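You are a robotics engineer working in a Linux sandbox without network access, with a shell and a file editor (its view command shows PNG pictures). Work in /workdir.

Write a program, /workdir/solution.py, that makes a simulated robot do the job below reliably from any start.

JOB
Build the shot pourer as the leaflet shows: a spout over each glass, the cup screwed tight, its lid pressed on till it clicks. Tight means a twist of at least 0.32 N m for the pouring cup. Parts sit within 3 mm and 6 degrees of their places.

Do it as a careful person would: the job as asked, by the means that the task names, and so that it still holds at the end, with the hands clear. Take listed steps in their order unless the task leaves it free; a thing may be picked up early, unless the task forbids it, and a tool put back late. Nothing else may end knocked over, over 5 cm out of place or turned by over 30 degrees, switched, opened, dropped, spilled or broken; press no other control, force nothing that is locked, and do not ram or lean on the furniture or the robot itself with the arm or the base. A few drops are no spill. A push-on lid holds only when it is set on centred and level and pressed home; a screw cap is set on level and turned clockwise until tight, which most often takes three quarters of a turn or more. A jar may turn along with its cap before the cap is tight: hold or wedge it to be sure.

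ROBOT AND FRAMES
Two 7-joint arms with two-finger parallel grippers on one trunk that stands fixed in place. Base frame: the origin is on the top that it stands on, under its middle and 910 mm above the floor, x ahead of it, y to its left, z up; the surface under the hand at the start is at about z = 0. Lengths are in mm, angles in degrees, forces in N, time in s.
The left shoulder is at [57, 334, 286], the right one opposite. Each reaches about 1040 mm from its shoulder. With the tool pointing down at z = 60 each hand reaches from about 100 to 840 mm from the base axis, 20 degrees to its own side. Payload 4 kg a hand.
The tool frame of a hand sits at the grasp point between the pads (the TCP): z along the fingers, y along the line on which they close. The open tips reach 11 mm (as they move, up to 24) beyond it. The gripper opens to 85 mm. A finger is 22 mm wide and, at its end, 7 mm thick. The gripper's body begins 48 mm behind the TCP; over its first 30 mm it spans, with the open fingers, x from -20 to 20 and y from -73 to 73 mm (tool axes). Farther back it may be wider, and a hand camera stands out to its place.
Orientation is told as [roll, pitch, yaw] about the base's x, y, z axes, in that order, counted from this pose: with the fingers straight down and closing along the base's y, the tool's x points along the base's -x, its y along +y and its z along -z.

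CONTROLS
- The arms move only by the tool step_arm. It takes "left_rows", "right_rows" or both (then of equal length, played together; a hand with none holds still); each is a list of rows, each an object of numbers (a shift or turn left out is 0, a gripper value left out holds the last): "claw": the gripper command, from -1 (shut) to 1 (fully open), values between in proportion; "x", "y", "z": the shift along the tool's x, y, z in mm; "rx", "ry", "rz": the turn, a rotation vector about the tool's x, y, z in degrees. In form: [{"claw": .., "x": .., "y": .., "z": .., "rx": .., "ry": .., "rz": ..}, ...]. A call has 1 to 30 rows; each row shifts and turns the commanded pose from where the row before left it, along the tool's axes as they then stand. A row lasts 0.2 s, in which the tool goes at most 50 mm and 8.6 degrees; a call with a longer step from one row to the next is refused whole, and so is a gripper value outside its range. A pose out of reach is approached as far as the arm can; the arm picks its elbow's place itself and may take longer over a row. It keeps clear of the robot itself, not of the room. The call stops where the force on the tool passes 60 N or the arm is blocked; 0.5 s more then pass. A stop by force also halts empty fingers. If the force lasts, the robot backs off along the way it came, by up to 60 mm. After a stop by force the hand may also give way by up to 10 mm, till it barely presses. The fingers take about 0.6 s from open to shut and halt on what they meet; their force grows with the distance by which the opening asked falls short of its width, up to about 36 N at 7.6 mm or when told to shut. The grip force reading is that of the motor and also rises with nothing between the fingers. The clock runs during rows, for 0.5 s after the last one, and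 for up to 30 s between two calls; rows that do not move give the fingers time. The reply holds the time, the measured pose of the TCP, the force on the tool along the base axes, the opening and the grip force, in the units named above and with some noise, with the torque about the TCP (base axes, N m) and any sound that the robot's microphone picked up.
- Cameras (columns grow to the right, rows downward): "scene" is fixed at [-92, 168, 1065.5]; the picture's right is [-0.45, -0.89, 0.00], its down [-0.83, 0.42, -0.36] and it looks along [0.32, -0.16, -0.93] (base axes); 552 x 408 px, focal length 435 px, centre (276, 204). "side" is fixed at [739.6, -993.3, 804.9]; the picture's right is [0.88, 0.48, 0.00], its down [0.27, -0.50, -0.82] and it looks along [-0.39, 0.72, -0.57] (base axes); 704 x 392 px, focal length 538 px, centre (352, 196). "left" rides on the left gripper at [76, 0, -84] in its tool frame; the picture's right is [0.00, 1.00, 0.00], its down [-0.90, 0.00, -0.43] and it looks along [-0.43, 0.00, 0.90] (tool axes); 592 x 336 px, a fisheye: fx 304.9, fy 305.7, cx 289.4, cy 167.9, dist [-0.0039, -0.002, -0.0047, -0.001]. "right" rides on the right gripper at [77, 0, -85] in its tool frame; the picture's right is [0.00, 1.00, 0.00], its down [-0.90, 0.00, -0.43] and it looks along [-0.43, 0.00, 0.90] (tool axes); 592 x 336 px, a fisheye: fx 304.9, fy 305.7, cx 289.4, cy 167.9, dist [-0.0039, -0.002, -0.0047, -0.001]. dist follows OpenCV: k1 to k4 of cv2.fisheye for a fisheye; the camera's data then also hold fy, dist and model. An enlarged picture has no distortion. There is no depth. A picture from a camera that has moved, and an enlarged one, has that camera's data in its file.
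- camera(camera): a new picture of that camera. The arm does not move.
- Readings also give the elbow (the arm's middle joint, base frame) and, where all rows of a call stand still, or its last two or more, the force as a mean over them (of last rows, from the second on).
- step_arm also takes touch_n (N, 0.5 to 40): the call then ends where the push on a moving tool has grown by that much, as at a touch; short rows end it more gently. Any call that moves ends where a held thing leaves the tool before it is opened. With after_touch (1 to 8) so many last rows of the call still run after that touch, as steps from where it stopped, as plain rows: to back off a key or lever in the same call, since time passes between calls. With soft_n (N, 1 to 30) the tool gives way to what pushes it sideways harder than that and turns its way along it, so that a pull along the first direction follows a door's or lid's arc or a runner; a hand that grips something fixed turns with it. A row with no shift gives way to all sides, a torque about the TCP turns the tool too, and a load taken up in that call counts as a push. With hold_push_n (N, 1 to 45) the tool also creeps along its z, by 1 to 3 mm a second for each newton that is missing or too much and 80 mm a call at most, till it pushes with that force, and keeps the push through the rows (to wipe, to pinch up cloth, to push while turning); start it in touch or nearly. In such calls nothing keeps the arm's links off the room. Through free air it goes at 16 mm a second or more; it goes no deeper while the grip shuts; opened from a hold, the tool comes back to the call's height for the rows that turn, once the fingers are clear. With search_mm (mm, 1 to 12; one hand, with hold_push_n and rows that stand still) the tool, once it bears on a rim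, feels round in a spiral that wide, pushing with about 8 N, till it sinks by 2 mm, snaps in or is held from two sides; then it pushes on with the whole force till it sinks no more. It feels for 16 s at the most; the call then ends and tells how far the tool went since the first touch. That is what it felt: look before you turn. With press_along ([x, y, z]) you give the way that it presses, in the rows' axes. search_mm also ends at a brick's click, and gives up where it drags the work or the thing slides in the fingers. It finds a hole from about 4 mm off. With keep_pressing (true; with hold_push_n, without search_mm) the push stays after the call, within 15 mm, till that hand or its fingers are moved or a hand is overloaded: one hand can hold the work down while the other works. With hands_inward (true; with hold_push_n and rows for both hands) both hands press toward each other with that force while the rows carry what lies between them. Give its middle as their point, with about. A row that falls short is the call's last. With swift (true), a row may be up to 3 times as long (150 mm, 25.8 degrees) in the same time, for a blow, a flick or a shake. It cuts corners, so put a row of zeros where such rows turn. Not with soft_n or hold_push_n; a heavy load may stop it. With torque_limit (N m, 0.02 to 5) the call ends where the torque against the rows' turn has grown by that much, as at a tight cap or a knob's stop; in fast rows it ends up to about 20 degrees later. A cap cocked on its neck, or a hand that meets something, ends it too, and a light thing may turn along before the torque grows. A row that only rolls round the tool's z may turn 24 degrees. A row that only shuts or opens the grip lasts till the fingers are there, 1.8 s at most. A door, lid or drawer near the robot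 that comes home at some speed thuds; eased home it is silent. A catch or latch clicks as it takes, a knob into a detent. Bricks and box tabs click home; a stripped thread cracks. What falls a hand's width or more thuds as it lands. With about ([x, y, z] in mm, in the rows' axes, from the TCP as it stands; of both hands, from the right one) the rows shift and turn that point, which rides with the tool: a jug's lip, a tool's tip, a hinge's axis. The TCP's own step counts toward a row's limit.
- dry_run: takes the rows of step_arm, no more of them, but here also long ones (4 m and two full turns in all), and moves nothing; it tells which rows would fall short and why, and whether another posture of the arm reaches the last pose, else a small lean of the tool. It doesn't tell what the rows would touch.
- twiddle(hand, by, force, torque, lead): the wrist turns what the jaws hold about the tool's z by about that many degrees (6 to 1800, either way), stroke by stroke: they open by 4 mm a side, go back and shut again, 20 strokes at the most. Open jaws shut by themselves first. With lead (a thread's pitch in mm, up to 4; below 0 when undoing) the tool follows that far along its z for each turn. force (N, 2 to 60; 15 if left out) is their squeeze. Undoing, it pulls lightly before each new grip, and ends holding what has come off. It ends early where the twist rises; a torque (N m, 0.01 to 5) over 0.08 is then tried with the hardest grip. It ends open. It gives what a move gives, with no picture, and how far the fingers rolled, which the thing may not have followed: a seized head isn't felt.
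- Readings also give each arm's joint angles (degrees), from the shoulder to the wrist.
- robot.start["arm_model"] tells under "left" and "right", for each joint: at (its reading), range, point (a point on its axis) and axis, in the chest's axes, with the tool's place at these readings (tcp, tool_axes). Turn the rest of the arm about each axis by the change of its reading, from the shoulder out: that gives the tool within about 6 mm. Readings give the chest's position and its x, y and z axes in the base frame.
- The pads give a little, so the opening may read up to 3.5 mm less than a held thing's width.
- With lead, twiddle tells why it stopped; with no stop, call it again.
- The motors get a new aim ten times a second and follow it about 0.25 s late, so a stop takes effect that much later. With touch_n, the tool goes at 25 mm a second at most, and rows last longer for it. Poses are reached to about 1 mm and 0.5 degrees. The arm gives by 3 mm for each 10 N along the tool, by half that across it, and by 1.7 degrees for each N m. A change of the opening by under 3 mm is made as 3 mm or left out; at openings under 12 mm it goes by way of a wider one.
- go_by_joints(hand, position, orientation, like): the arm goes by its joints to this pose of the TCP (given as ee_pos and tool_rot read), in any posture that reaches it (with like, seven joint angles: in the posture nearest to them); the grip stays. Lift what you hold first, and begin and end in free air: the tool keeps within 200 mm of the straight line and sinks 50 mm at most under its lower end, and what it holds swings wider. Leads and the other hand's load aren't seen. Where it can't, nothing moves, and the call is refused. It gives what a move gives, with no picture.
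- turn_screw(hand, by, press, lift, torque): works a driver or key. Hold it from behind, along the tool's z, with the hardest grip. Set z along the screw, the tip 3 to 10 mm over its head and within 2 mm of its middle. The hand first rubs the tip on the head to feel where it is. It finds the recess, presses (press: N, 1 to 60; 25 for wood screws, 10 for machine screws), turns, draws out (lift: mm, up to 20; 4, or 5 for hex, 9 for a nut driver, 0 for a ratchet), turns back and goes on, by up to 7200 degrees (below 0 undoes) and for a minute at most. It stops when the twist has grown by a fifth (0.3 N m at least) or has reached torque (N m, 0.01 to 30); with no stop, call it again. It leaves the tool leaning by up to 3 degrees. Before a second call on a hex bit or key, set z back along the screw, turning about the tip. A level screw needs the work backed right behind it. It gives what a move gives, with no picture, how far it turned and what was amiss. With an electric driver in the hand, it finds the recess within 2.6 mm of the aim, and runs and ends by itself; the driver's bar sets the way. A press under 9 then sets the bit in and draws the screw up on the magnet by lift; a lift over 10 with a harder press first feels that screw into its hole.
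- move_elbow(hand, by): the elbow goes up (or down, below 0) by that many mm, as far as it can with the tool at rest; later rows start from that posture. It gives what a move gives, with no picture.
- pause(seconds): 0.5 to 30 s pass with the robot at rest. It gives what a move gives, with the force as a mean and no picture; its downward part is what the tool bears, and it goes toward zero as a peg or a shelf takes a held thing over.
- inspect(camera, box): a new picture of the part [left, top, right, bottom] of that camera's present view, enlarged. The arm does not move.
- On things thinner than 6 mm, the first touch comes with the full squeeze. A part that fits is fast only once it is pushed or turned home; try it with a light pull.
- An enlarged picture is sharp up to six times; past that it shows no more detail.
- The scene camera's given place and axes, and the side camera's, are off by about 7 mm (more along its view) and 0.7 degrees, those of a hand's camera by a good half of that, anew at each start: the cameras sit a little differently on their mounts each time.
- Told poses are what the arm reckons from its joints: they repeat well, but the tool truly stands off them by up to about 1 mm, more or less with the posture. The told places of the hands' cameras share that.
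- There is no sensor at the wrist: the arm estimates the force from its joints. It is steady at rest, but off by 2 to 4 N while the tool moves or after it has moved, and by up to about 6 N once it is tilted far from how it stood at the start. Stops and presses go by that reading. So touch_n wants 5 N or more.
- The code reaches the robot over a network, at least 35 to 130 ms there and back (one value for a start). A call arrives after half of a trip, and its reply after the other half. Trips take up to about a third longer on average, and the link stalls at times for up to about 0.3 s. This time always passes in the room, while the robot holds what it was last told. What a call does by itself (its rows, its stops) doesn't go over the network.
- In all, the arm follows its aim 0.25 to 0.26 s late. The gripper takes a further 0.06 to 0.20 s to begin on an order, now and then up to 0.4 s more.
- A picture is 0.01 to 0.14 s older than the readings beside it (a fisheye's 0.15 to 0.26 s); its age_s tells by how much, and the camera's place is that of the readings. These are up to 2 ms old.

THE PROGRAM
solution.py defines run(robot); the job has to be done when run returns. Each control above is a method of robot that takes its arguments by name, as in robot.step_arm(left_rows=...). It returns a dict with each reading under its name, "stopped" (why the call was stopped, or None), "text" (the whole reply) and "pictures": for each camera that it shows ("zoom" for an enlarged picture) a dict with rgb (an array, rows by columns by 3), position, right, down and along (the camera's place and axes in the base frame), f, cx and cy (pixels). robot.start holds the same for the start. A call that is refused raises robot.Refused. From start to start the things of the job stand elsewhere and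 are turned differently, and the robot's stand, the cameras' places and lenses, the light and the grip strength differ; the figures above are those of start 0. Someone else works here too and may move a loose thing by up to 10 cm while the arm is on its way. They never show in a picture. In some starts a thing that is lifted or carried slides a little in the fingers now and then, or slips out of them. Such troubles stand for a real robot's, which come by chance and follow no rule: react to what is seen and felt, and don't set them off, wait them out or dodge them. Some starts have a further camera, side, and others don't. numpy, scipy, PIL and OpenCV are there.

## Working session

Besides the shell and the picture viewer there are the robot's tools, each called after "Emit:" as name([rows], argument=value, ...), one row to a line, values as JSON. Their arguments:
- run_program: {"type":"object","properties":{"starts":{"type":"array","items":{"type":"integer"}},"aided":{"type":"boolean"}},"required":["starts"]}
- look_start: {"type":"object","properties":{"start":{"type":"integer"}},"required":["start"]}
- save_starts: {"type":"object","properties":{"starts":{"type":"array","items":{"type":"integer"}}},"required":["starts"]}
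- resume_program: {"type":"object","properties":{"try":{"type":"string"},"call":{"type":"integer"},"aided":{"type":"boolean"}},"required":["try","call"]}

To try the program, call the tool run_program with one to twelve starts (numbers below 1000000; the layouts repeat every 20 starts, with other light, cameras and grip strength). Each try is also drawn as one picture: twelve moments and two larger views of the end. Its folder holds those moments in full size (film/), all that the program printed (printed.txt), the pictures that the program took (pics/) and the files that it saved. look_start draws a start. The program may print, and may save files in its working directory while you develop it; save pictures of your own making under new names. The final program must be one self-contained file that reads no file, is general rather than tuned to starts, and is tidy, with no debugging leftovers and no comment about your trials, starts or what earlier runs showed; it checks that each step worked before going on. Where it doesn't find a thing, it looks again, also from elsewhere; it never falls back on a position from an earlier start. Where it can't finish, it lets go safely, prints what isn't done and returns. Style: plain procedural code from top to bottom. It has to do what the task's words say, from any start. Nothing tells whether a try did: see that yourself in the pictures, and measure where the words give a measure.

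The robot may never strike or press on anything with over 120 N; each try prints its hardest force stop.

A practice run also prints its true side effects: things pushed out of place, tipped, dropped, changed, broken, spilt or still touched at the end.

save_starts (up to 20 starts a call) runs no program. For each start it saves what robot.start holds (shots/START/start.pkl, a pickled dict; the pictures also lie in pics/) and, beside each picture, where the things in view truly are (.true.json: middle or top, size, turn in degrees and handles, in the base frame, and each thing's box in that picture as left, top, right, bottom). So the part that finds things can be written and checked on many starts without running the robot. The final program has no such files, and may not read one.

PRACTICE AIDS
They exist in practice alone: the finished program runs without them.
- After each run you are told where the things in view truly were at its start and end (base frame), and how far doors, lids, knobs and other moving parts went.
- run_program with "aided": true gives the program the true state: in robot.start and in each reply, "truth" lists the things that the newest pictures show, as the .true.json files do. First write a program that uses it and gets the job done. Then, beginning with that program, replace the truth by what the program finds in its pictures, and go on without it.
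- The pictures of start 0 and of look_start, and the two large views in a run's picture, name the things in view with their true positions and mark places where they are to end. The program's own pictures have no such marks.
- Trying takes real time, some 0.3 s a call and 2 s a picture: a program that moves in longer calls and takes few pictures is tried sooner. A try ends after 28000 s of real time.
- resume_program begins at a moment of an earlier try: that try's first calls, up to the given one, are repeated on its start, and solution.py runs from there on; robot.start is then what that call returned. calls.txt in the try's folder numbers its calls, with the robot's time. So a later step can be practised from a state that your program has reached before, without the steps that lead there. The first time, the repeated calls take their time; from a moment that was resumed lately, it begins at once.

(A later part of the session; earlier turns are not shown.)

View /workdir/v/a.png

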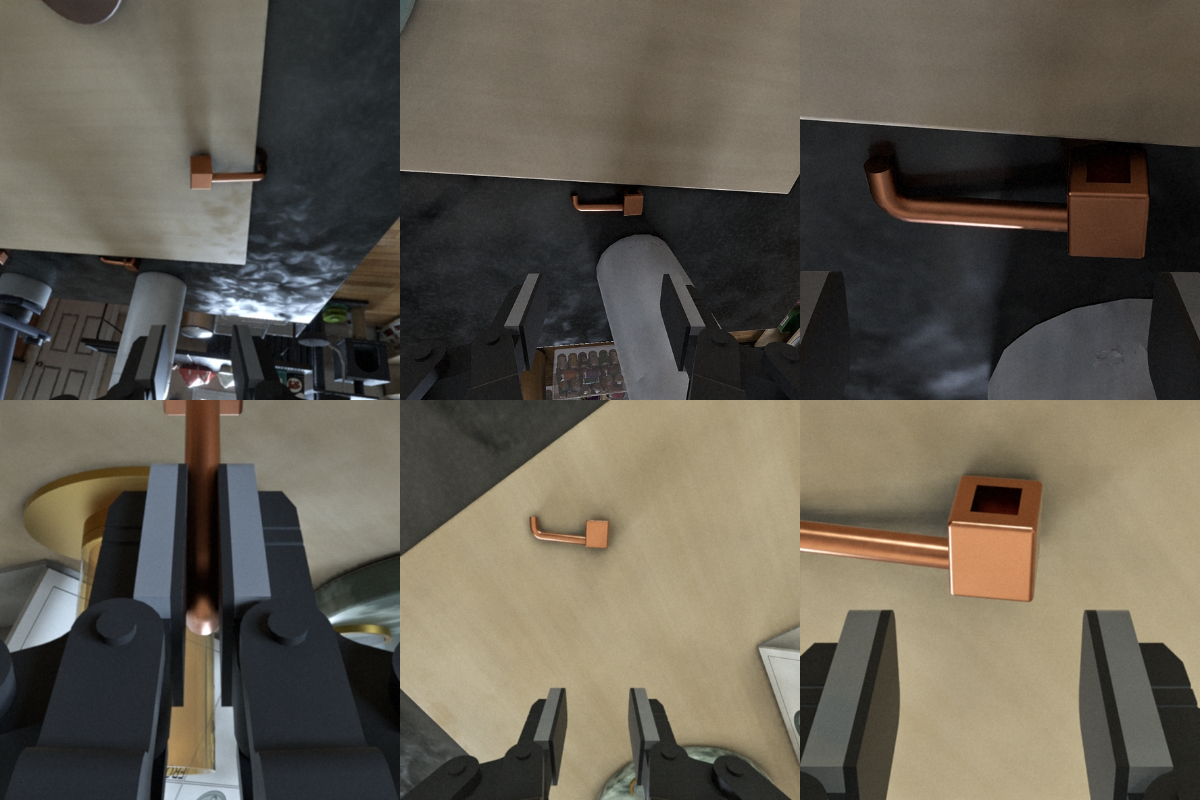

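```bash
cd /workdir && wc -l src/*.py && cat build.sh && cat src/50_look.py
```

```text
   21 src/05_debug.py
   72 src/10_geom.py
  134 src/20_mesh.py
  121 src/30_fit.py
  223 src/35_find.py
  301 src/40_motion.py
  192 src/50_look.py
  240 src/60_plan.py
  338 src/70_work.py
  103 src/90_run.py
 1745 total
cat src/[0-9]*.py > solution.py; python -m py_compile solution.py
# ---------------------------------------------------------------- looking

def picture_of(cell, hand, box):
    """A view of a part of a hand camera's picture, with the tool's pose at that moment."""
    reply = cell["robot"].inspect(camera=hand, box=[int(edge) for edge in box])
    picture = reply["pictures"]["zoom"]
    told = told_frame(picture)
    pose = told @ inverse(cell["mount"][hand])
    view = prepare(picture, told @ cell["error"][hand], carry(pose, finger_faces(cell["reading"][hand + "_opening"])))
    keep(cell, hand, picture, pose, reply)
    return dict(view, hand=hand, told=told, tool=pose)


def look(cell, hand, points):
    """A view of these points, as far as the middle of a hand camera's picture takes them in."""
    lens = cell["lens"][hand]
    seen = carry(inverse(tool(cell, hand) @ cell["mount"][hand]), points)
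    angles = np.arctan2(length(seen[:, :2]), seen[:, 2])
    pixels = (lens["cx"], lens["cy"]) + lens["f"] * angles[:, None] * unit(seen[:, :2])
    low, high = np.array([lens["cx"] - 175, 0]), np.array([lens["cx"] + 175, lens["rows"]])
    return picture_of(cell, hand, [*np.clip(pixels.min(axis=0) - 20, low, high - 80),
                                   *np.clip(pixels.max(axis=0) + 20, low + 80, high)])


def around(point, radius):
    return np.array([point + radius * side[:3, 0] for side in SIX])


def camera_over(cell, hand, point, distance, yaw, pitch):
    """The pose from which a hand's camera looks straight at a point."""
    pose = hand_at((0, 0, 0), yaw, pitch)
    return shift(*(point - carry(pose @ cell["mount"][hand], (0, 0, distance)))) @ pose


def nearest_turn(pose, like):
    """That one of a six-sided thing's equal poses which is most like the given one."""
    return min((pose @ side for side in SIX), key=lambda other: gap(other, like)[1])


def find_base(cell, views, screens=()):
    """The base's pose in these views, or None."""
    rough = [hint for view in views for hint in hints(dict(cell, built=[]), view, ["base"])]
    rough.sort(key=lambda hint: -hint["score"])
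    fits = [fit(SHAPES["base"], shift(*depth * views[0]["frame"][:3, 2]) @ hint["pose"], views, (8, 8, 8, 1, 1, 4), 4.0, screens)
            for hint in rough[:2] for depth in (-7, 0, 7)]
    pose, score = max(fits, key=lambda result: result[1], default=(None, 0))
    return pose if score > 0.5 else None


def solve_mounts(cell, sights, pads):
    """Finds the base's pose, and how each camera truly sits, from sights of the base and of the pads' middle."""
    marks = np.array([ring[:3, 3] for ring in RINGS] + [(0, 0, 40)])

    def unpack(numbers):
        base = shift(*numbers[:2], BOARD[2] + numbers[2]) @ turn(z=numbers[3])
        return base, {"left": nudge(numbers[4:10]), "right": nudge(numbers[10:])}

    def misses(numbers):
        base, errors = unpack(numbers)
        pixels = [project(dict(view, frame=view["told"] @ errors[view["hand"]]), carry(base, marks))
                  - project(view, carry(pose, marks)) for view, pose in sights]
        near = [carry(cell["mount"][hand] @ errors[hand], seen) - PADS_MIDDLE for hand, seen in pads.items()]
        return np.r_[np.ravel(pixels), 8 * np.ravel(near), numbers[2] / 0.5, numbers[4:] / np.tile((4, 4, 7, 0.4, 0.4, 0.4), 2)]

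    first = sights[0][1]
    result = least_squares(misses, np.r_[first[:2, 3], 0, heading(first[:3, 0]), np.zeros(12)], loss="soft_l1")
    base, cell["error"] = unpack(result.x)
    trace('cal',len(sights),result.x.round(2),np.std(result.fun).round(2))
    return base


def calibrate(cell):
    """Looks with each hand at the base from several sides, and at its own open fingers."""
    sights, fingers, pads = [], {}, {}
    for hand in SIDE:
        set_fingers(cell, hand, 85)
        for roll, pitch, distance in ((75, 15, 430), (165, 0, 310), (255, 20, 300), (120, -10, 330)):
            places = [sights[0][1][:3, 3]] if sights else [np.array([340, y, 9]) for y in (0, 200, -200)]
            for place in places:
                yaw = heading(place - cell["shoulder"][hand]) + SIDE[hand] * roll
                travel(cell, hand, *(camera_over(cell, hand, place, distance, yaw, share * pitch) for share in (1, 0)))
                view = look(cell, hand, around(place, 135 if sights else 300))
                pose = find_base(cell, [view])
                if pose is not None:
                    sights.append((view, nearest_turn(pose, sights[0][1] if sights else pose)))
                    break
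        if sum(view["hand"] == hand for view, _ in sights) < 2:
            raise RuntimeError("the marble base isn't to be seen")
        fingers[hand] = look(cell, hand, carry(tool(cell, hand), OPEN_PADS["skin"][:, :3]))
    solve_mounts(cell, sights, pads)
    for hand, view in fingers.items():
        view = dict(view, frame=view["told"] @ cell["error"][hand], fingers=view["fingers"][:0])
        starts = [view["tool"] @ shift(x, y, z) for x in (-1.5, 1.5) for y in (-2, 0, 2) for z in (-3, 0, 3)]
        fits = [fit(OPEN_PADS, start, [view], (3, 3, 3, 0.01, 0.01, 0.01), 2.0) for start in starts]
        pose, score = max(fits, key=lambda result: result[1])
        trace('pads',hand,round(score,2),(inverse(view['tool'])@pose)[:3,3].round(1))
        if score > 0.45:
            pads[hand] = carry(inverse(view["frame"]) @ pose, PADS_MIDDLE)
    cell["built"] = [{"kind": "base", "pose": solve_mounts(cell, sights, pads), "score": 1}]


def move_built(cell, carrier, pose):
    """Gives a seated part a new pose; what it carries goes with it."""
    riders = {"base": SHAPES, "hub": ("hub", "spout", "cup", "lid"), "cup": ("cup", "lid")}[carrier["kind"]]
    change = pose @ inverse(carrier["pose"])
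    for part in cell["built"]:
        if part["kind"] in riders:
            part["pose"] = change @ part["pose"]


def refit(cell, carrier, views, in_front=()):
    """Measures anew where a carrier stands. The hub's turn shows best by the spouts that it carries."""
    shape, spouts = SHAPES[carrier["kind"]], built(cell, "spout") if carrier["kind"] == "hub" else []
    shape = joined(shape, *(moved(peg, SHAPES["spout"]) for peg in PEGS
                            if any(gap(carrier["pose"] @ peg, spout["pose"])[0] < 10 for spout in spouts)))
    screens = faces_of([other for other in cell["built"] if not any(other is own for own in [carrier] + spouts)] + [*in_front])
    tilt = 0.1 if carrier["kind"] == "base" else 1.0
    fits = []
    for changes in ([turn(z=yaw) for yaw in (0, -4, 4, -8, 8)], [side @ shift(6) @ inverse(side) for side in SIX]):
        for change in changes:
            pose, score = fit(shape, carrier["pose"] @ change, views, (2, 2, 1, tilt, tilt, 2), 3.0, screens)
            fits.append((score + 0.01 * (not fits), pose))
        score, pose = max(fits, key=lambda result: result[0])
        if score > 0.6:
            break
    trace(' carrier',round(score,2),(pose[:3,3]-carrier['pose'][:3,3]).round(1),turn_of(pose@inverse(carrier['pose'])).round(1),round(lean(pose),1))
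    if score < 0.3:
        raise RuntimeError(f"the {carrier['kind']} isn't where it was")
    move_built(cell, carrier, pose)
    return pose


def recount(cell, views):
    """Strikes off those seated glasses and spouts that the views no longer show in their seats."""
    refit(cell, built(cell, "hub")[0], views)
    for part in built(cell, "glass") + built(cell, "spout"):
        others = [other for other in cell["built"] if other is not part]
        screens = faces_of(others)
        best = sorted(views, key=lambda view: -share_shown(view, part, screens))[:4]
        pose, score = fit(SHAPES[part["kind"]], part["pose"], best, (1.5, 1.5, 1, 1, 1, 2), 3.0, screens)
        tint = max(tint_match(view, dict(part, pose=pose)) for view in best)
        if score * tint < 0.07:
            trace('STRUCK',part['kind'],middle(part).round(),round(score,2),round(tint,2))
            cell["built"] = others


def survey(cell):
    """Looks over the whole table with both hands, from other places each time, and lists the loose parts."""
    ahead, aside, height = ((320, 0, 490), (260, 40, 450), (400, -30, 450))[cell["surveys"] % 3]
    cell["surveys"] += 1
    views = []
    for hand in sorted(SIDE, key=lambda hand: gap(cell["aim"][hand], parking(hand))[0] < 70):
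        for y, pitch in ((100, 10), (330, 4)):
            pose = hand_at((0, 0, 0), SIDE[hand] * 90, pitch)
            eye = (ahead, cell["desk"][1, 3] / 2 + SIDE[hand] * (y + aside), height)
            pose = shift(*(eye - carry(pose, cell["mount"][hand][:3, 3]))) @ pose
            travel(cell, hand, pose, shift(50) @ pose)
            views += [picture_of(cell, hand, box) for box in ((100, 0, 330, 215), (250, 0, 480, 215))]
    base = cell["built"][0]["pose"]
    screens = faces_of(cell["built"][1:])
    if fit(SHAPES["base"], base, views, (1, 1, 0.3, 0.01, 0.01, 0.5), 2.0, screens)[1] < 0.45:
        found = find_base(cell, views, screens)
        if found is not None:
            found = shift(*found[:2, 3], base[2, 3]) @ turn(z=heading(found[:3, 0]))
            move_built(cell, cell["built"][0], nearest_turn(found, base))
    if cell["surveys"] == 1:
        starts = [shift(base[0, 3] + 100 + x, base[1, 3] + y, base[2, 3]) for x in (-40, 0, 40) for y in (-50, 0, 50)]
        fits = [fit(DESK, start, views, (40, 40, 0.01, 0.01, 0.01, 3), 25.0) for start in starts]
        cell["desk"] = max(fits, key=lambda result: result[1])[0]
    if built(cell, "hub") and not built(cell, "cup"):
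        recount(cell, views)
    on_top = [best_of([part], views, cell["built"], 2) for part in cell["loose"] if middle(part)[2] > 80]
    on_top = [part for part in on_top if part["score"] > MATCH]
    cell["loose"] = on_top + recognise(cell, views, on_top)
    trace('survey',cell["desk"][:2,3].round(),[(p['kind'][:2],int(p['score']*100),*middle(p)[:2].astype(int).tolist(),int(lean(p['pose']))) for p in cell["loose"]])


def look_over(cell, view):
    """Brings the loose parts that a view shows up to date; where one is gone, seeks it in the view."""
    kept, gone = [], False
    for part in cell["loose"]:
        others = [other for other in cell["built"] + cell["loose"] if other is not part]
        if share_shown(view, part, faces_of(others)) > 0.9:
            part = best_of([part], [view], others, 1)
        if part["score"] > MATCH:
            kept.append(part)
        else:
            gone = True
            trace('gone',part['kind'],middle(part).round(),part.get('dbg'))
    cell["loose"] = kept + (recognise(cell, [view], kept) if gone else [])
```

```bash
cd /workdir && cat src/35_find.py && cat h2.py && cat h6.py && cat dev.py
```

```text
# ---------------------------------------------------------------- finding the parts

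GRID, CORNER, CELLS = 2.5, np.array([-80, -340]), (440, 680)
GROUND = np.dstack((np.mgrid[:CELLS[0], :CELLS[1]] + CORNER[:, None, None]) * GRID)
TINTS = {"base": GOLD, "hub": GOLD, "cup": GOLD, "glass": GOLD, "column": COPPER, "spout": COPPER, "lid": COPPER}
TINTED = {kind: shape["skin"][shape["skin"][:, 6] == TINTS[kind]] for kind, shape in SHAPES.items()}
TINTED["glass"] = TINTED["glass"][length(TINTED["glass"][:, :2]) > 19.9]  # the wall dulls the inside of the band
SYMMETRY = {"base": 60, "column": 60, "hub": 60, "spout": 360, "glass": 0, "cup": 0, "lid": 0}
TIPPED = {"column": [turn(y=90)], "glass": [turn(y=84)], "cup": [turn(y=106)], "lid": [turn(y=132), turn(y=180)],
          "spout": [turn(y=-90), turn(y=6.5) @ turn(x=90), turn(y=6.5) @ turn(x=-90), turn(y=2) @ turn(x=180)],
          "hub": [turn(y=18)]}
COUNTS = {"column": 1, "hub": 1, "glass": 6, "spout": 6, "cup": 1, "lid": 1}
MATCH = 0.42


def points_of(part):
    return carry(part["pose"], SHAPES[part["kind"]]["skin"][:, :3])


def faces_of(parts):
    return [carry(part["pose"], SHAPES[part["kind"]]["faces"]) for part in parts]


def middle(part):
    points = carry(part["pose"], SHAPES[part["kind"]]["skin"][::9, :3])
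    return (points.min(axis=0) + points.max(axis=0)) / 2


def stood(kind, attitude):
    """The pose in which a part, turned so, rests with its middle over the origin."""
    part = {"kind": kind, "pose": attitude}
    return shift(*-middle(part)[:2], -points_of(part)[:, 2].min()) @ attitude


def ways_to_rest(kind):
    upright = [turn(z=yaw) for yaw in range(0, SYMMETRY[kind] or 1, 5 if kind == "base" else 15)]
    yaws = range(0, 360, 45 if kind in ("hub", "cup", "lid") else 15)
    tipped = [turn(z=yaw) @ attitude for attitude in TIPPED.get(kind, ()) for yaw in yaws]
    return [stood(kind, attitude) for attitude in upright + tipped]


RESTS = {kind: ways_to_rest(kind) for kind in SHAPES}


def cast(view, points, level):
    """The cells of the ground grid in front of which a view sees these points."""
    eye = view["frame"][:3, 3]
    rays = points - eye
    return np.round((eye[:2] + rays[:, :2] * (level - eye[2]) / np.minimum(rays[:, 2:], -1)) / GRID).astype(int) - CORNER


def floor_at(cell, points):
    """The height of the counter, the board or the marble base under these points."""
    on_board = np.all(abs(carry(inverse(cell["desk"]), points)[..., :2]) < np.divide(BOARD[:2], 2), axis=-1)
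    on_base = sum(length(points[..., :2] - base["pose"][:2, 3]) < 123 for base in cell["built"][:1])
    return cell["desk"][2, 3] - BOARD[2] * ~on_board + 18.7 * on_base


def height_over_floor(cell, part):
    points = points_of(part)
    return np.percentile(points[:, 2] - floor_at(cell, points), 2)


def likelihood(pose):
    """Parts lie on their side less often than they stand, and seldom upside down."""
    return np.interp(lean(pose), (20, 95, 105), (1, 0.97, 0.8))


def grounded(cell, part, view):
    """A part, slid along its line of sight till it rests on what is under it."""
    ray = part["pose"][:3, 3] - view["frame"][:3, 3]
    return dict(part, pose=shift(*-height_over_floor(cell, part) * ray / ray[2]) @ part["pose"])


def hints(cell, view, kinds, explained=()):
    """Rough poses of parts of one tint, from those patches of it in a view that no known points explain."""
    desk = cell["desk"]
    level = desk[2, 3] + 15
    pixels = project(view, np.dstack([GROUND, np.full(CELLS, level)]))
    tinted = sample(cv2.GaussianBlur(view["tints"][..., TINTS[kinds[0]]], (0, 0), 0.8), pixels).clip(max=1)
    marked = tinted > np.clip(cv2.blur(tinted, (7, 7)) + 0.08, 0.12, 0.6)
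    marked &= (abs(GROUND[..., 1] - desk[1, 3]) < BOARD[1] / 2 + 110) & (abs(GROUND[..., 0] - 350) < 370)
    known = np.zeros(CELLS, np.uint8)
    for points in explained:
        known[tuple(np.clip(cast(view, points, level), 0, np.subtract(CELLS, 1)).T)] = 1
    free = np.all((pixels > 0) & (pixels < view["size"] - 1), axis=2) & (cv2.dilate(known, np.ones((4, 4))) == 0)
    tinted *= free
    tiles, counts = np.unique(np.argwhere(marked & free) // 24, axis=0, return_counts=True)
    found = []
    for tile in tiles[counts > 8]:
        for kind in kinds:
            answers = []
            for rest in RESTS[kind]:
                pose = shift(*(tile * 24 + 12 + CORNER) * GRID, desk[2, 3]) @ rest
                cells = cast(view, carry(pose, TINTED[kind][:, :3]), level)
                low, high = cells.min(axis=0) - 2, cells.max(axis=0) + 3
                if min(low) < 20 or max(high + 20 - CELLS) > 0:
                    continue
                inside = np.zeros(high - low, np.float32)
                inside[tuple((cells - low).T)] = 0.2
                inside[tuple((cells - low)[TINTED[kind][:, 3:6] @ pose[2, :3] > 0.5].T)] = 1
                outside = (cv2.dilate(inside, np.ones((5, 5))) > 0).astype(np.float32) - (inside > 0)
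                answer = cv2.matchTemplate(tinted[low[0] - 20:high[0] + 20, low[1] - 20:high[1] + 20],
                                           inside / inside.sum() - outside / outside.sum(), cv2.TM_CCORR)
                best = np.array(np.unravel_index(answer.argmax(), answer.shape)) - 20
                if abs(best).max() < 20 and answer.max() > (0.12 if kind in ("glass", "base") else 0.2):
                    answers.append({"kind": kind, "pose": shift(*best * GRID, 0) @ pose,
                                    "score": answer.max() * inside.sum() ** 0.25 * likelihood(pose)})
            found += [grounded(cell, hint, view) for hint in sorted(answers, key=lambda hint: -hint["score"])[:5]]
    return found


def share_shown(view, part, screens=()):
    """The share of a part that lies within a view, with nothing in front of it."""
    points = points_of(part)[::23]
    pixels = project(view, points)
    inside = np.all((pixels > 0) & (pixels < view["size"]), axis=1)
    return np.mean(inside & ~hidden(view["frame"][:3, 3], points, np.concatenate([view["fingers"], *screens])))


def tint_match(view, part):
    """How well a part's tinted skin covers a patch of its tint in a view, and is covered by it: 0 to 1."""
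    skin = TINTED[part["kind"]]
    points = carry(part["pose"], skin[:, :3])
    pixels = project(view, points).round().astype(int)
    inside = np.all((pixels >= 0) & (pixels < view["size"]), axis=1)
    lit = inside & (skin[:, 3:6] @ part["pose"][2, :3] > 0.5)
    if not lit.any():
        return 0.0
    blank = np.ones(view["size"][::-1], np.uint8)
    blank[pixels[inside, 1], pixels[inside, 0]] = 0
    away = cv2.distanceTransform(blank, cv2.DIST_L2, 3) * length(points[0] - view["frame"][:3, 3]) / view["f"]
    tints = view["tints"][..., TINTS[part["kind"]]]
    own = tints[pixels[lit, 1], pixels[lit, 0]]
    ground, tint = np.median(tints[(away > 3) & (away < 12)]), np.percentile(own, 75)
    limit = ground + max(0.35 * (tint - ground), 0.1)
    return np.mean(own > limit) * np.sum((tints > limit) & (away < 2)) / (1 + np.sum((tints > limit) & (away < 12)))


def variants(part):
    """Poses that look much like the part's own from above."""
    pose = part["pose"]
    if part["kind"] == "spout":
        across = unit(np.cross((0, 0, 1), pose[:3, 0]))
        return [pose @ shift(z=11) @ turn(x=angle) @ shift(z=-11) for angle in (90, 180, 270)] + [
            shift(*end) @ turn(*angle * across) @ shift(*-end) @ pose
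            for end in carry(pose, [(0, 0, 10), (54, 0, 10)]) for angle in (-10, 10)]
    if part["kind"] in ("hub", "column"):
        level = shift(*carry(pose, (0, 0, 18))) @ turn(z=heading(pose[:3, 0])) @ shift(z=-18)
        return [pose @ turn(z=angle) for angle in (-20, -10, 10, 20, 30)] + ([level] if 5 < lean(pose) < 30 else [])
    if part["kind"] == "glass" and lean(pose) > 45:
        rim = shift(*carry(pose, (0, 0, 52)))
        return [rim @ turn(z=angle) @ inverse(rim) @ pose @ shift(z=slide) for angle in (-7, 7, 173, 187) for slide in (-5, 0, 5)]
    return []


def measured(part, views, others, count):
    """A loose part, fitted anew to so many of the views that show it best."""
    screens = faces_of([other for other in others if length(middle(other) - middle(part)) < 150])
    shares = [share_shown(view, part, screens) for view in views]
    ranks = np.argsort([length(view["frame"][:3, 3] - middle(part)) / (share + 0.01) for view, share in zip(views, shares)])
    views = [views[k] for k in ranks[:count] if shares[k] > 0.6]
    shape, near = SHAPES[part["kind"]], 3 if count > 1 else 1.5
    pose, score = fit(shape, part["pose"], views, (near, near, near, 2 * near, 2 * near, 6), 4.0, screens)
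    for first in (part["pose"], pose):
        if lean(first) < 7:
            level = shift(*first[:3, 3]) @ turn(z=heading(first[:3, 0]))
            level, level_score = fit(shape, level, views, (3, 3, near / 2, 0.01, 0.01, 6), 4.0, screens)
            if level_score > score - (0.04 if lean(pose) > 0.5 else 0):
                pose, score = level, level_score
    part = {"kind": part["kind"], "pose": pose}
    tint = max((tint_match(view, part) for view in views), default=0)
    if part["kind"] == "spout" and lean(pose) < 45:  # upside down it has much the same outline, but shows its hole
        score *= np.interp(fit(HOLE_ON_TOP, pose, views, (1.5, 1.5, 1, 0.01, 0.01, 1), 2.5, screens)[1], (0.3, 0.6), (1, 0.35))
    return dict(part, score=np.sqrt(score * tint) * likelihood(pose),dbg=(round(score,2),round(float(tint),2)))


def best_of(rivals, views, others, count):
    """The best fit among these rough parts and, while that gets better, among its variants."""
    best = {"score": -1}
    for _ in range(4):
        better = max((measured(rival, views, others, count) for rival in rivals), key=lambda part: part["score"], default=best)
        if better["score"] < best["score"] + 0.01:
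            break
        best = better
        rivals = [best] + [dict(best, pose=pose) for pose in variants(best)]
    return best


def alike(one, other):
    return length(middle(one) - middle(other)) < 5 and gap(one["pose"], other["pose"])[1] < 10


def overlap(one, other):
    """Whether two parts, seen from above, claim the same ground."""
    cells = [set(map(tuple, (points_of(part)[:, :2] // 4).tolist())) for part in (one, other)]
    return len(cells[0] & cells[1]) > 0.2 * min(map(len, cells))


def recognise(cell, views, kept):
    """The parts that these views show besides the seated and the kept ones, the large kinds first."""
    known, found = cell["built"] + kept, []
    for kinds in (("hub", "cup"), ("lid", "column", "spout"), ("glass",)):
        explained = [carry(cell["desk"], LEAFLET["skin"][:, :3])] + [
            carry(part["pose"], TINTED[part["kind"]][:, :3]) if part["kind"] in ("base", "glass") else points_of(part)
            for part in known + found]
        rough = sorted((hint for view in views for hint in hints(cell, view, kinds, explained)),
                       key=lambda hint: -hint["score"])
        while rough:
            near = [length(middle(hint) - middle(rough[0])) < 25 for hint in rough]
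            rivals = []
            for hint in (hint for hint, close in zip(rough, near) if close):
                sure = [part for part in known + found if part["kind"] == hint["kind"] and part["score"] > 0.6]
                same = [rival for rival in rivals if rival["kind"] == hint["kind"]]
                if len(sure) < COUNTS[hint["kind"]] and len(same) < 4 and not any(alike(hint, rival) for rival in same):
                    rivals.append(hint)
            rough = [hint for hint, close in zip(rough, near) if not close]
            best = best_of(rivals, views, known + found, 1)
            if best["score"] > MATCH and all(best["score"] > part["score"] for part in found if overlap(best, part)):
                found = [part for part in found if not overlap(best, part)] + [best]
    return found


from dev import *
import re,multiprocessing as mp
def job(a):
    run,n,stage=a
    v=pv(run,n);out=[];c=v['cell']
    if not c['trying']:return []
    part=min(c['loose'],key=lambda p:length(middle(p)-c['trying'][1][:3,3]))
    if part['kind']!='spout':return []
    T=[t for t in v['truth'] if t['name']=='copper spout']
    if not T:return []
    t=min(T,key=lambda t:length(middle(part)-t['centre']))
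    if length(middle(part)-t['centre'])>12:return []
    others=[o for o in c['built']+c['loose'] if o is not part]
    b=best_of([part],[v],others,1)
    h=fit(HOLE_ON_TOP,b['pose'],[v],(1.5,1.5,1,.01,.01,1),2.5)[1]
    return [(stage,int(lean(part['pose'])),int(lean(b['pose'])),t['tilt'],round(float(b['score']),2),round(h,2),round(float(length(middle(b)-t['centre'])),1),run[4:],n)]
if __name__=='__main__':
    J=[]
    for d in glob.glob('runs/02[35]_start*'):
        for l in open(d+'/trace.txt'):
            w=l.split()
            if len(w)>3 and w[2] in('high','close'):J.append((d[5:],int(w[1][1:]),w[2]))
    R=sum(mp.Pool(2).map(job,J),[])
    pickle.dump(R,open('v/h2.pkl','wb'))
    for st in('high','close'):
        a=np.array([r[5] for r in R if r[0]==st and r[3]<45]);print(st,len(a),np.percentile(a,[50,90,99,100]))
    for r in R:
        if r[3]>135 or abs(r[2]-r[3])>20 or (r[3]<45 and r[5]>.3):print(r)
import glob,re,numpy as np,collections
R=collections.defaultdict(list)
for f in sorted(glob.glob('runs/02[2-5]_start*/trace.txt')):
    kind=None
    for l in open(f):
        w=l.split()
        if len(w)<4:continue
        if w[2]=='plan':kind=w[3]
        if w[2] in('high','close') and 'e[' in l:
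            sc=[float(x) for x in re.findall(r'[\d.]+',l.split(w[2])[1].split('e[')[0])]
            e=re.findall(r'e\[(.*?)\] t(\d+)/(\d+)',l)[-1];d=np.linalg.norm([float(x) for x in e[0].split()])
            bad=d>9 or abs(int(e[1])-int(e[2]))>20
            if len(sc)>=2:R[kind,w[2],bad].append((round((sc[0]*sc[1])**.5,2),sc[0],f[5:-10],w[1],int(e[1]),int(e[2]),int(d)))
for k in sorted(R):
    a=np.array([r[0] for r in R[k]]);print(k,len(a),np.percentile(a,[0,2,10,50,100]).round(2), [r for r in R[k] if '103' not in r[2]] if k[2] else '')
import pickle,glob,sys,json,time
for f in sorted(glob.glob('/workdir/src/[0-9]*.py')): exec(compile(open(f).read(),f,'exec'))
from pm import tile
np.set_printoptions(precision=2,suppress=True,linewidth=160)
def load(f,cal=None):
    d=pickle.load(open(f,'rb'));T=told_frame(d['pic'])
    v=prepare(d['pic'],T@cal[d['hand']] if cal else T,np.zeros((0,4,3)));v['rgb']=d['pic']['rgb'];v['told']=T;v['hand']=d['hand'];v['d']=d;v['name']=f
    return v
def draw(v,items,up=1,col=(0,255,255)):
    im=cv2.resize(np.ascontiguousarray(v['rgb']),None,fx=up,fy=up,interpolation=cv2.INTER_CUBIC)
    for sh,T in items:
        e=visible_edges(v,sh,T)
        for p in project(v,carry(T,e[:,:3])):
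            cv2.circle(im,tuple(np.round(((p+.5)*up-.5)*16).astype(int)),14,col,-1,cv2.LINE_AA,4)
    return im
def geofit(build,g,views,posef,q,camf=None,reach=(3,2,1.5,1,.7,.5,.5,.4,.4,.4),prior=30):
    """fit dims g (dict) and extra params q; build(g)->shape; posef(q,i)->pose; camf(q,i)->frame"""
    names=list(g);x=np.array([g[n] for n in names]+list(q),float);k=len(names);x0=x.copy()
    for w in reach:
        mk=lambda x:build(dict(zip(names,x[:k])))
        sh=mk(x);from scipy.spatial import cKDTree;tree=cKDTree(sh['edges'][:,:6])
        shs=[mk(x+0.001*np.eye(len(x))[j]) if j<k else sh for j in range(len(x))]
        J=[];O=[];W=[]
        for i,v in enumerate(views):
            if camf:v['frame']=camf(x[k:],i)
            T=posef(x[k:],i);e=visible_edges(v,sh,T);idx=tree.query(e[:,:6])[1]
            sc=v['f']/length(T[:3,3]-v['frame'][:3,3])
            px,n,o,s=find_edges(v,e,T,max(1.2,w*sc));Jv=[]
            for j in range(len(x)):
                xx=x+0.001*np.eye(len(x))[j];vv=dict(v)
                if camf:vv['frame']=camf(xx[k:],i)
                E=shs[j]['edges'] if len(shs[j]['edges'])==len(sh['edges']) else sh['edges']
                Jv.append(np.sum((project(vv,carry(posef(xx[k:],i),E[idx,:3]))-px)*n,1)/0.001/sc)
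            J.append(np.array(Jv).T);O.append(o/sc);W.append(s)
        J=np.vstack(J);O=np.concatenate(O);W=np.concatenate(W);st=np.zeros(len(x))
        for it in range(4):
            ww=W/(1+((O-J@st)/(0.7*w))**2)**2
            pr=np.r_[np.full(k,5.),np.broadcast_to(prior,len(x)-k)];A=J.T*ww@J+np.diag(1/pr**2)
            st=np.linalg.solve(A,J.T@(ww*O)-(x-np.r_[x0[:k],np.where(pr[k:]<1,0,x0[k:])])/pr**2)
        x+=st
    print({n:round(a,2) for n,a in zip(names,x.tolist())},x[k:k+15] if names else '','rms',np.sqrt(np.sum(ww*(O-J@st)**2)/ww.sum()).round(3))
    if camf:
        for i,v in enumerate(views):v['frame']=camf(x[k:],i)
    return dict(zip(names,x[:k])),x[k:]

def multi(build,g,V,T0,free=(30,30,30,.001,.001,30),reach=(3,2,1.5,1.5,1,1,.7,.5,.5,.4,.4),pre=True):
    n=len(V)
    posef=lambda q,i:shift(*q[6+3*i:9+3*i])@T0@nudge(q[:6])
    pr=np.r_[free,np.full(3*n,.6)]
    q=np.zeros(6+3*n)
    if pre:_,q=geofit(lambda _:build(g),{},V,posef,q,reach=(4,3,3,2,2),prior=pr)
    g,q=geofit(build,g,V,posef,q,reach=reach,prior=pr)
    print('pose',(T0@nudge(q[:6]))[:3,3],turn_of(T0@nudge(q[:6])))
    return g,[draw(v,[(build(g),posef(q,i))]) for i,v in enumerate(V)]

KIND={'marble base':'base','walnut column':'column','brass hub':'hub','shot glass':'glass','copper spout':'spout','pouring cup':'cup'}
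def survey_views(s,run='007'):
    d=pickle.load(open(f'/workdir/runs/{run}_start{s}/survey.pkl','rb'));V=[]
    for w in d['views']:
        v=prepare(w['pic'],told_frame(w['pic']),carry(w['tool'],finger_faces(85)));v['rgb']=w['pic']['rgb'];v['hand']=w['hand'];v['told']=v['frame'];V.append(v)
    return V,d['truth']
def mid(kind,T):
    p=SHAPES[kind]['skin'][:,:3];return carry(T,(p.min(0)+p.max(0))/2)

def pv(run,n):
    d=pickle.load(open(glob.glob(f'/workdir/runs/{run}/p{n}.pkl')[0],'rb'));c=d['cell'];h=d['hand'];T=told_frame(d['pic'])
    c.setdefault("idle",0)
    v=prepare(d['pic'],T@c['error'][h],carry(d['tool'],finger_faces(c['reading'][h+'_opening'])))
    return dict(v,rgb=d['pic']['rgb'],hand=h,told=T,tool=d['tool'],cell=c,truth=d['truth'])
```

```bash
cd /workdir && cat src/60_plan.py
```

```text
# ---------------------------------------------------------------- choosing grips and places

ROUND = range(0, 360, 15)
PLAY = 6
SHUT = {"width": 0, "open": 0}
SELF_RIGHTING = {"cup": [turn(y=20)], "lid": [turn(y=42)]}


def grips(contact, width, yaws, pitches, depths, offsets=(0,), seats=False):
    """Poses of the tool on a part: leaning by a pitch, with the fingertips so deep beyond a contact point, and so far aside."""
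    return [{"frame": contact @ turn(z=yaw) @ turn(y=pitch) @ DOWN @ shift(offset, 0, depth - tip(width)), "width": width,
             "open": min(85, width + 2 * PLAY + 7 * (width > 60)), "seats": seats, "cost": 6 * (9 - depth + abs(offset))}
            for yaw in yaws for pitch in pitches for depth in depths for offset in offsets]


def either_way(*angles):
    return [sign * angle for angle in angles for sign in (1, -1)]


SPOUT_SIDES = [shift(z=10.2) @ turn(x=angle) for angle in either_way(90)]
GRIPS = {
    "column": grips(shift(z=62), 26, range(30, 360, 60), [0], [13], seats=True)
    + grips(shift(z=62), 26, range(30, 360, 60), either_way(15, 30), [13])
    + grips(shift(z=55), 30, range(0, 360, 60), either_way(45, 60, 75, 90), [9, 4]),
    "hub": grips(shift(z=33), 26, ROUND, [0], [9], seats=True) + grips(shift(z=33), 26, ROUND, either_way(15), [7]),
    "glass": grips(shift(z=52.5), 44, ROUND, [0], [12], seats=True)
    + grips(shift(z=52.5), 44, ROUND, either_way(12, 24, 42, 56, 70, 84, 98), [10]),
    "spout": grips(shift(z=12), 18, (0, 180), [0], [7, 4, 1], seats=True)
    + grips(shift(z=12), 18, (0, 180), either_way(12, 24, 36, 48, 60, 75, 90), [5, 2, -1, -3])
    + grips(shift(z=9), 18, (0, 180), [180, *either_way(126, 138, 156)], [5, 2, -1, -3])
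    + grips(shift(24.3, 0, 9), 66, (90, 270), [0, *either_way(8, 15, 30)], [6, 4, 2.5])
    + [grip for side in SPOUT_SIDES for grip in grips(side, 20, (0, 180), [0, *either_way(12, 24, 36, 48)], [5, 2, -1, -3])]
    + [grip for side, width in zip([shift(z=11), *SPOUT_SIDES], (18, 20, 20))
       for grip in grips(side, width, (0, 180), either_way(24, 36, 48, 56), [-1, -4], either_way(6, 10))],
    "cup": grips(shift(z=84), 56, ROUND, [0], [12], seats=True)
    + grips(shift(z=80), 56, ROUND, either_way(20, 45, 53, 65, 85, 106), [12]),
    "lid": grips(shift(z=28), 22, ROUND, [0], [10], seats=True) + grips(shift(z=28), 22, ROUND, either_way(20, 90), [6, 3])
    + grips(shift(z=10), 58, ROUND, [180, *either_way(156, 132)], [5]),
}

# For each kind: what carries it, its seats on that, how far it slides in, and how far over its seat it may then stay.
SEATS = {
    "column": ("base", [shift(z=20.1)], 20.0, 3.0),
    "hub": ("base", [shift(z=78.6)], 15.7, 3.0),
    "glass": ("base", [ring @ shift(z=2.1) for ring in RINGS], 3.5, 1.8),
    "spout": ("hub", PEGS, 12.8, 6.0),
    "cup": ("hub", [shift(z=40.2)], 10.8, 8.0),
    "lid": ("cup", [shift(z=88.0)], 8.0, 5.5),
}


def built(cell, kind):
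    return [part for part in cell["built"] if part["kind"] == kind]


def due(cell):
    """The kind whose turn it is, or None when all parts are seated."""
    return next((kind for kind, count in COUNTS.items() if len(built(cell, kind)) < count), None)


def over_peg(seat, side, apart=0.0, dip=0.0, tilt=22.0):
    """A spout's pose with an outer corner of its hole lowest: so far off the peg's top corner, and so far under it."""
    corner = seat @ shift(4.5 + apart, side * (4.5 + apart), SEATS["spout"][2] - dip)
    dragged = turn(z=1.2 * side * min(apart, 0))  # a peg that is pushed sideways turns the hub
    return corner @ dragged @ turn(-side * tilt, tilt) @ shift(-4.86, -side * 4.86)


def effort(cell, hand, pose, grip, maps, backs=(0, 25, 50)):
    """What it costs to have the hand at a pose with this grip, and to draw it back from there."""
    cost = max(strain(cell, hand, pose), strain(cell, hand, pose @ shift(z=-backs[-1])))
    for back in backs:
        if cost < np.inf:
            cost += crowding(maps, pose @ shift(z=-back), hand_points(grip["width"], grip["open"])) / (1 + back / 25)
    return cost


def seat_options(cell, hand, kind, grip, maps):
    """The free seats for a part in this grip as (cost, pose on its carrier), the cheapest first."""
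    if kind != due(cell) or not grip["seats"]:
        return []
    carrier, options = built(cell, SEATS[kind][0])[0]["pose"], []
    for seat in SEATS[kind][1]:
        if all(gap(carrier @ seat, part["pose"])[0] > 10 for part in built(cell, kind)):
            for spin in range(0, 360, SYMMETRY[kind] or 15):
                pose = carrier @ seat @ turn(z=spin) @ grip["frame"]
                cost = effort(cell, hand, pose, grip, maps, [0])
                if kind == "glass":
                    cost += 40 * (1 - pose[:2, 0] @ unit((carrier @ seat)[:2, 3] - carrier[:2, 3]))
                if kind == "spout":
                    cost += min(strain(cell, hand, over_peg(carrier @ seat, side) @ grip["frame"]) for side in (1, -1)) / 2
                options.append((cost, seat @ turn(z=spin)))
    return sorted((option for option in options if option[0] < np.inf), key=lambda option: option[0])


def free_spots(cell, hand, maps):
    """A few points on the board with much room round them, where this hand works well."""
    bare = abs(maps[0] - cell["desk"][2, 3] - 1) < 0.5
    room = cv2.distanceTransform(bare.astype(np.uint8), cv2.DIST_L2, 5) * GRID
    merit = np.minimum(room, 100) - 0.2 * length(GROUND - (370, SIDE[hand] * 280)) - 1000 * (room < 45)
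    spots = []
    while len(spots) < 3 and merit.max() > -500:
        spots.append(np.r_[GROUND[np.unravel_index(merit.argmax(), CELLS)], cell["desk"][2, 3]])
        merit[length(GROUND - spots[-1][:2]) < 50] = -1000
    return spots


def turns_needed(kind, pose):
    """How often a part has to be turned over to stand upright. A lying spout is first stood on its back."""
    return 0 if lean(pose) < 45 else 1 + (pose[2, 0] < 0.7 if kind == "spout" else lean(pose) > 160)


def suits(rest, grip):
    """Whether a part that rests so on a bare top can be taken, or left, in this grip."""
    pose = rest @ grip["frame"]
    lowest = carry(pose, hand_points(grip["width"], grip["open"]))[:, 2].min()
    return lean(pose @ DOWN) < 65 and abs(pose[2, 1]) < 0.15 and lowest > 1


def free_rests(cell, hand, kind, maps):
    """Poses for a part on free spots of the board, as (cost, pose). If it must lie, then best where it can be turned on."""
    attitudes = [np.eye(4)] + SELF_RIGHTING.get(kind, []) + [tipped for tipped in TIPPED[kind] if lean(tipped) > 45]
    rests = [stood(kind, attitude) for attitude in attitudes]
    places = [shift(*spot) @ turn(z=yaw) for spot in free_spots(cell, hand, maps) for yaw in range(0, 360, 30)]
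    options = [(0, place @ rests[0]) for place in places]
    for rest in rests[1:]:
        better = [other for other in rests if turns_needed(kind, other) < turns_needed(kind, rest)]
        onward = [grip for grip in GRIPS[kind] if suits(rest, grip) and any(suits(other, grip) for other in better)]
        for pose in (place @ rest for place in places):
            cost = min([200] + [effort(cell, hand, pose @ grip["frame"], grip, maps) for grip in onward])
            options.append((350 * turns_needed(kind, rest) + cost, pose))
    return options


def rest_options(cell, hand, kind, grip, maps, rests, drop=0.0):
    """Those of these rests in which a part in this grip can be left, from so high, as (cost, pose), the cheapest first."""
    spins, options = [turn(z=spin) for spin in range(0, 360, SYMMETRY[kind] or 15)], []
    for cost, pose in rests:
        if lean(pose) > 1:
            pose = pose @ min(spins, key=lambda spin: pose[2] @ spin @ grip["frame"][:, 2])
        if abs(pose[2] @ grip["frame"][:, 1]) < 0.3:
            options.append((cost + effort(cell, hand, raised(pose, drop) @ grip["frame"], grip, maps), pose))
    return sorted((option for option in options if option[0] < np.inf), key=lambda option: option[0])


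def pick_options(cell, hand, part, maps):
    """The grips in which a hand can take a part as (cost, grip), the cheapest first.

    What has failed costs more. The longer nothing gets seated, the more the choice is varied."""
    options, chance = [], np.random.default_rng(cell["idle"])
    for grip in GRIPS[part["kind"]]:
        bonus = chance.uniform(0, 20 * max(0, cell["idle"] - 5))
        pose = part["pose"] @ grip["frame"]
        if pose[2, 2] < -0.4 and abs(pose[2, 1]) < 0.45:
            distance, angle = gap(cell["aim"][hand], pose)
            cost = effort(cell, hand, pose, grip, maps) + grip["cost"] + 0.03 * distance + 0.08 * angle - bonus
            for distance, angle in (gap(pose, tried) for other, tried in cell["failed"] if other == hand):
                cost += 60 * (distance < 30) + 120 * (distance < 15 and angle < 20)
            options.append((cost, grip))
    return sorted((option for option in options if option[0] < np.inf), key=lambda option: option[0])


def plans_for(cell, part, aside):
    """Ways to take a part as (cost, part, hand, grip): so as to seat it at once or, if asked for, to set it aside."""
    kind, maps, plans = part["kind"], height_maps(cell, without=part), []
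    for hand in SIDE:
        picks = pick_options(cell, hand, part, maps)
        for cost, grip in [pick for pick in picks if pick[1]["seats"]][:6]:
            plans += [(cost + more, part, hand, grip) for more, _ in seat_options(cell, hand, kind, grip, maps)[:1]]
        rests = free_rests(cell, hand, kind, maps) if aside and picks else []
        for cost, grip in picks:
            cheaper = min((plan[0] for plan in plans), default=np.inf) - 300 - cost
            options = rest_options(cell, hand, kind, grip, maps, [rest for rest in rests if rest[0] < cheaper])
            plans += [(300 + cost + more, part, hand, grip) for more, _ in options[:1]]
    return plans


def best_plan(cell, parts):
    """The cheapest plan for one of these parts, as (part, hand, grip), or None."""
    for part in parts:
        part["pose"] = raised(part["pose"], np.clip(-height_over_floor(cell, part), 0, 3))
    for aside in (False, True):
        plans = [plan for part in parts for plan in plans_for(cell, part, aside)]
        if plans:
            cost, part, hand, grip = min(plans, key=lambda plan: plan[0] - 50 * plan[1]["score"])
            if aside or cost < 300:
                trace('plan',part['kind'],hand,int(cost),'seat' if grip['seats'] and cost<300 else 'aside',(pose:=part["pose"]@grip["frame"])[:3,3].round(),'lean',int(lean(pose@DOWN)),'w',grip['width'])
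                return part, hand, grip
    return None


def hemmed_in(cell, part):
    """Whether a part lies so near the base that no hand could grip it once the hub, glasses and spouts stand."""
    base = cell["built"][0]
    way = (middle(part) - base["pose"][:3, 3]) * (1, 1, 0)
    if length(way) > 250 or part["kind"] not in ("spout", "cup", "lid"):
        return False
    nearer = shift(*5 * unit(way)) @ base["pose"]
    seats = [("glass", seat) for seat in SEATS["glass"][1]] + [("hub", seat) for seat in SEATS["hub"][1]]
    seats += [("spout", seats[-1][1] @ peg) for peg in PEGS]
    maps = height_maps(dict(cell, loose=[], built=[base] + [{"kind": kind, "pose": nearer @ seat} for kind, seat in seats]))
    return not any(pick_options(cell, hand, part, maps) for hand in SIDE)


def drags(cell, spout, way, maps):
    """Ways for shut fingers to drag a spout by the top of its block, as (cost, hand, start, end)."""
    top = carry(spout["pose"], (0, 0, 10.2)) + (0, 0, 10)
    options = []
    for hand in SIDE:
        for start in (hand_at(top, yaw) @ shift(z=-tip(0)) for yaw in ROUND):
            end = shift(*way) @ start
            cost = max(effort(cell, hand, pose, SHUT, maps) for pose in [start] + line(start, end, 10))
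            options.append((cost + length(way), hand, start, end))
    return [option for option in options if option[0] < np.inf]


def drag_options(cell, spout):
    """Ways to drag a spout that no hand can grip to a place where one can."""
    maps, options = height_maps(cell, without=spout), []
    for bearing in ROUND:
        for far in range(10, 130, 10):
            way = carry(turn(z=bearing), (far, 0, 0))
            dragged = dict(spout, pose=shift(*way) @ spout["pose"])
            if crowding(maps, shift(z=3), points_of(dragged)) == np.inf:
                break
            if far % 40 == 0 and any(pick_options(cell, hand, dragged, maps) for hand in SIDE):
                options += drags(cell, spout, way, maps)
    return options


def next_plan(cell):
    """A plan for a part that is about to be hemmed in, else for one whose turn it is, else for one in its way."""
    early = [part for part in cell["loose"] if hemmed_in(cell, part)]
    wanted = [part for part in cell["loose"] if part["kind"] == due(cell)]
    in_the_way = [other for other in cell["loose"] if other["kind"] != due(cell)
                  and any(length((middle(other) - middle(part))[:2]) < 125 for part in wanted)]
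    if not wanted:
        raise RuntimeError("none is to be seen")
    return best_plan(cell, early) or best_plan(cell, wanted) or best_plan(cell, in_the_way)
```

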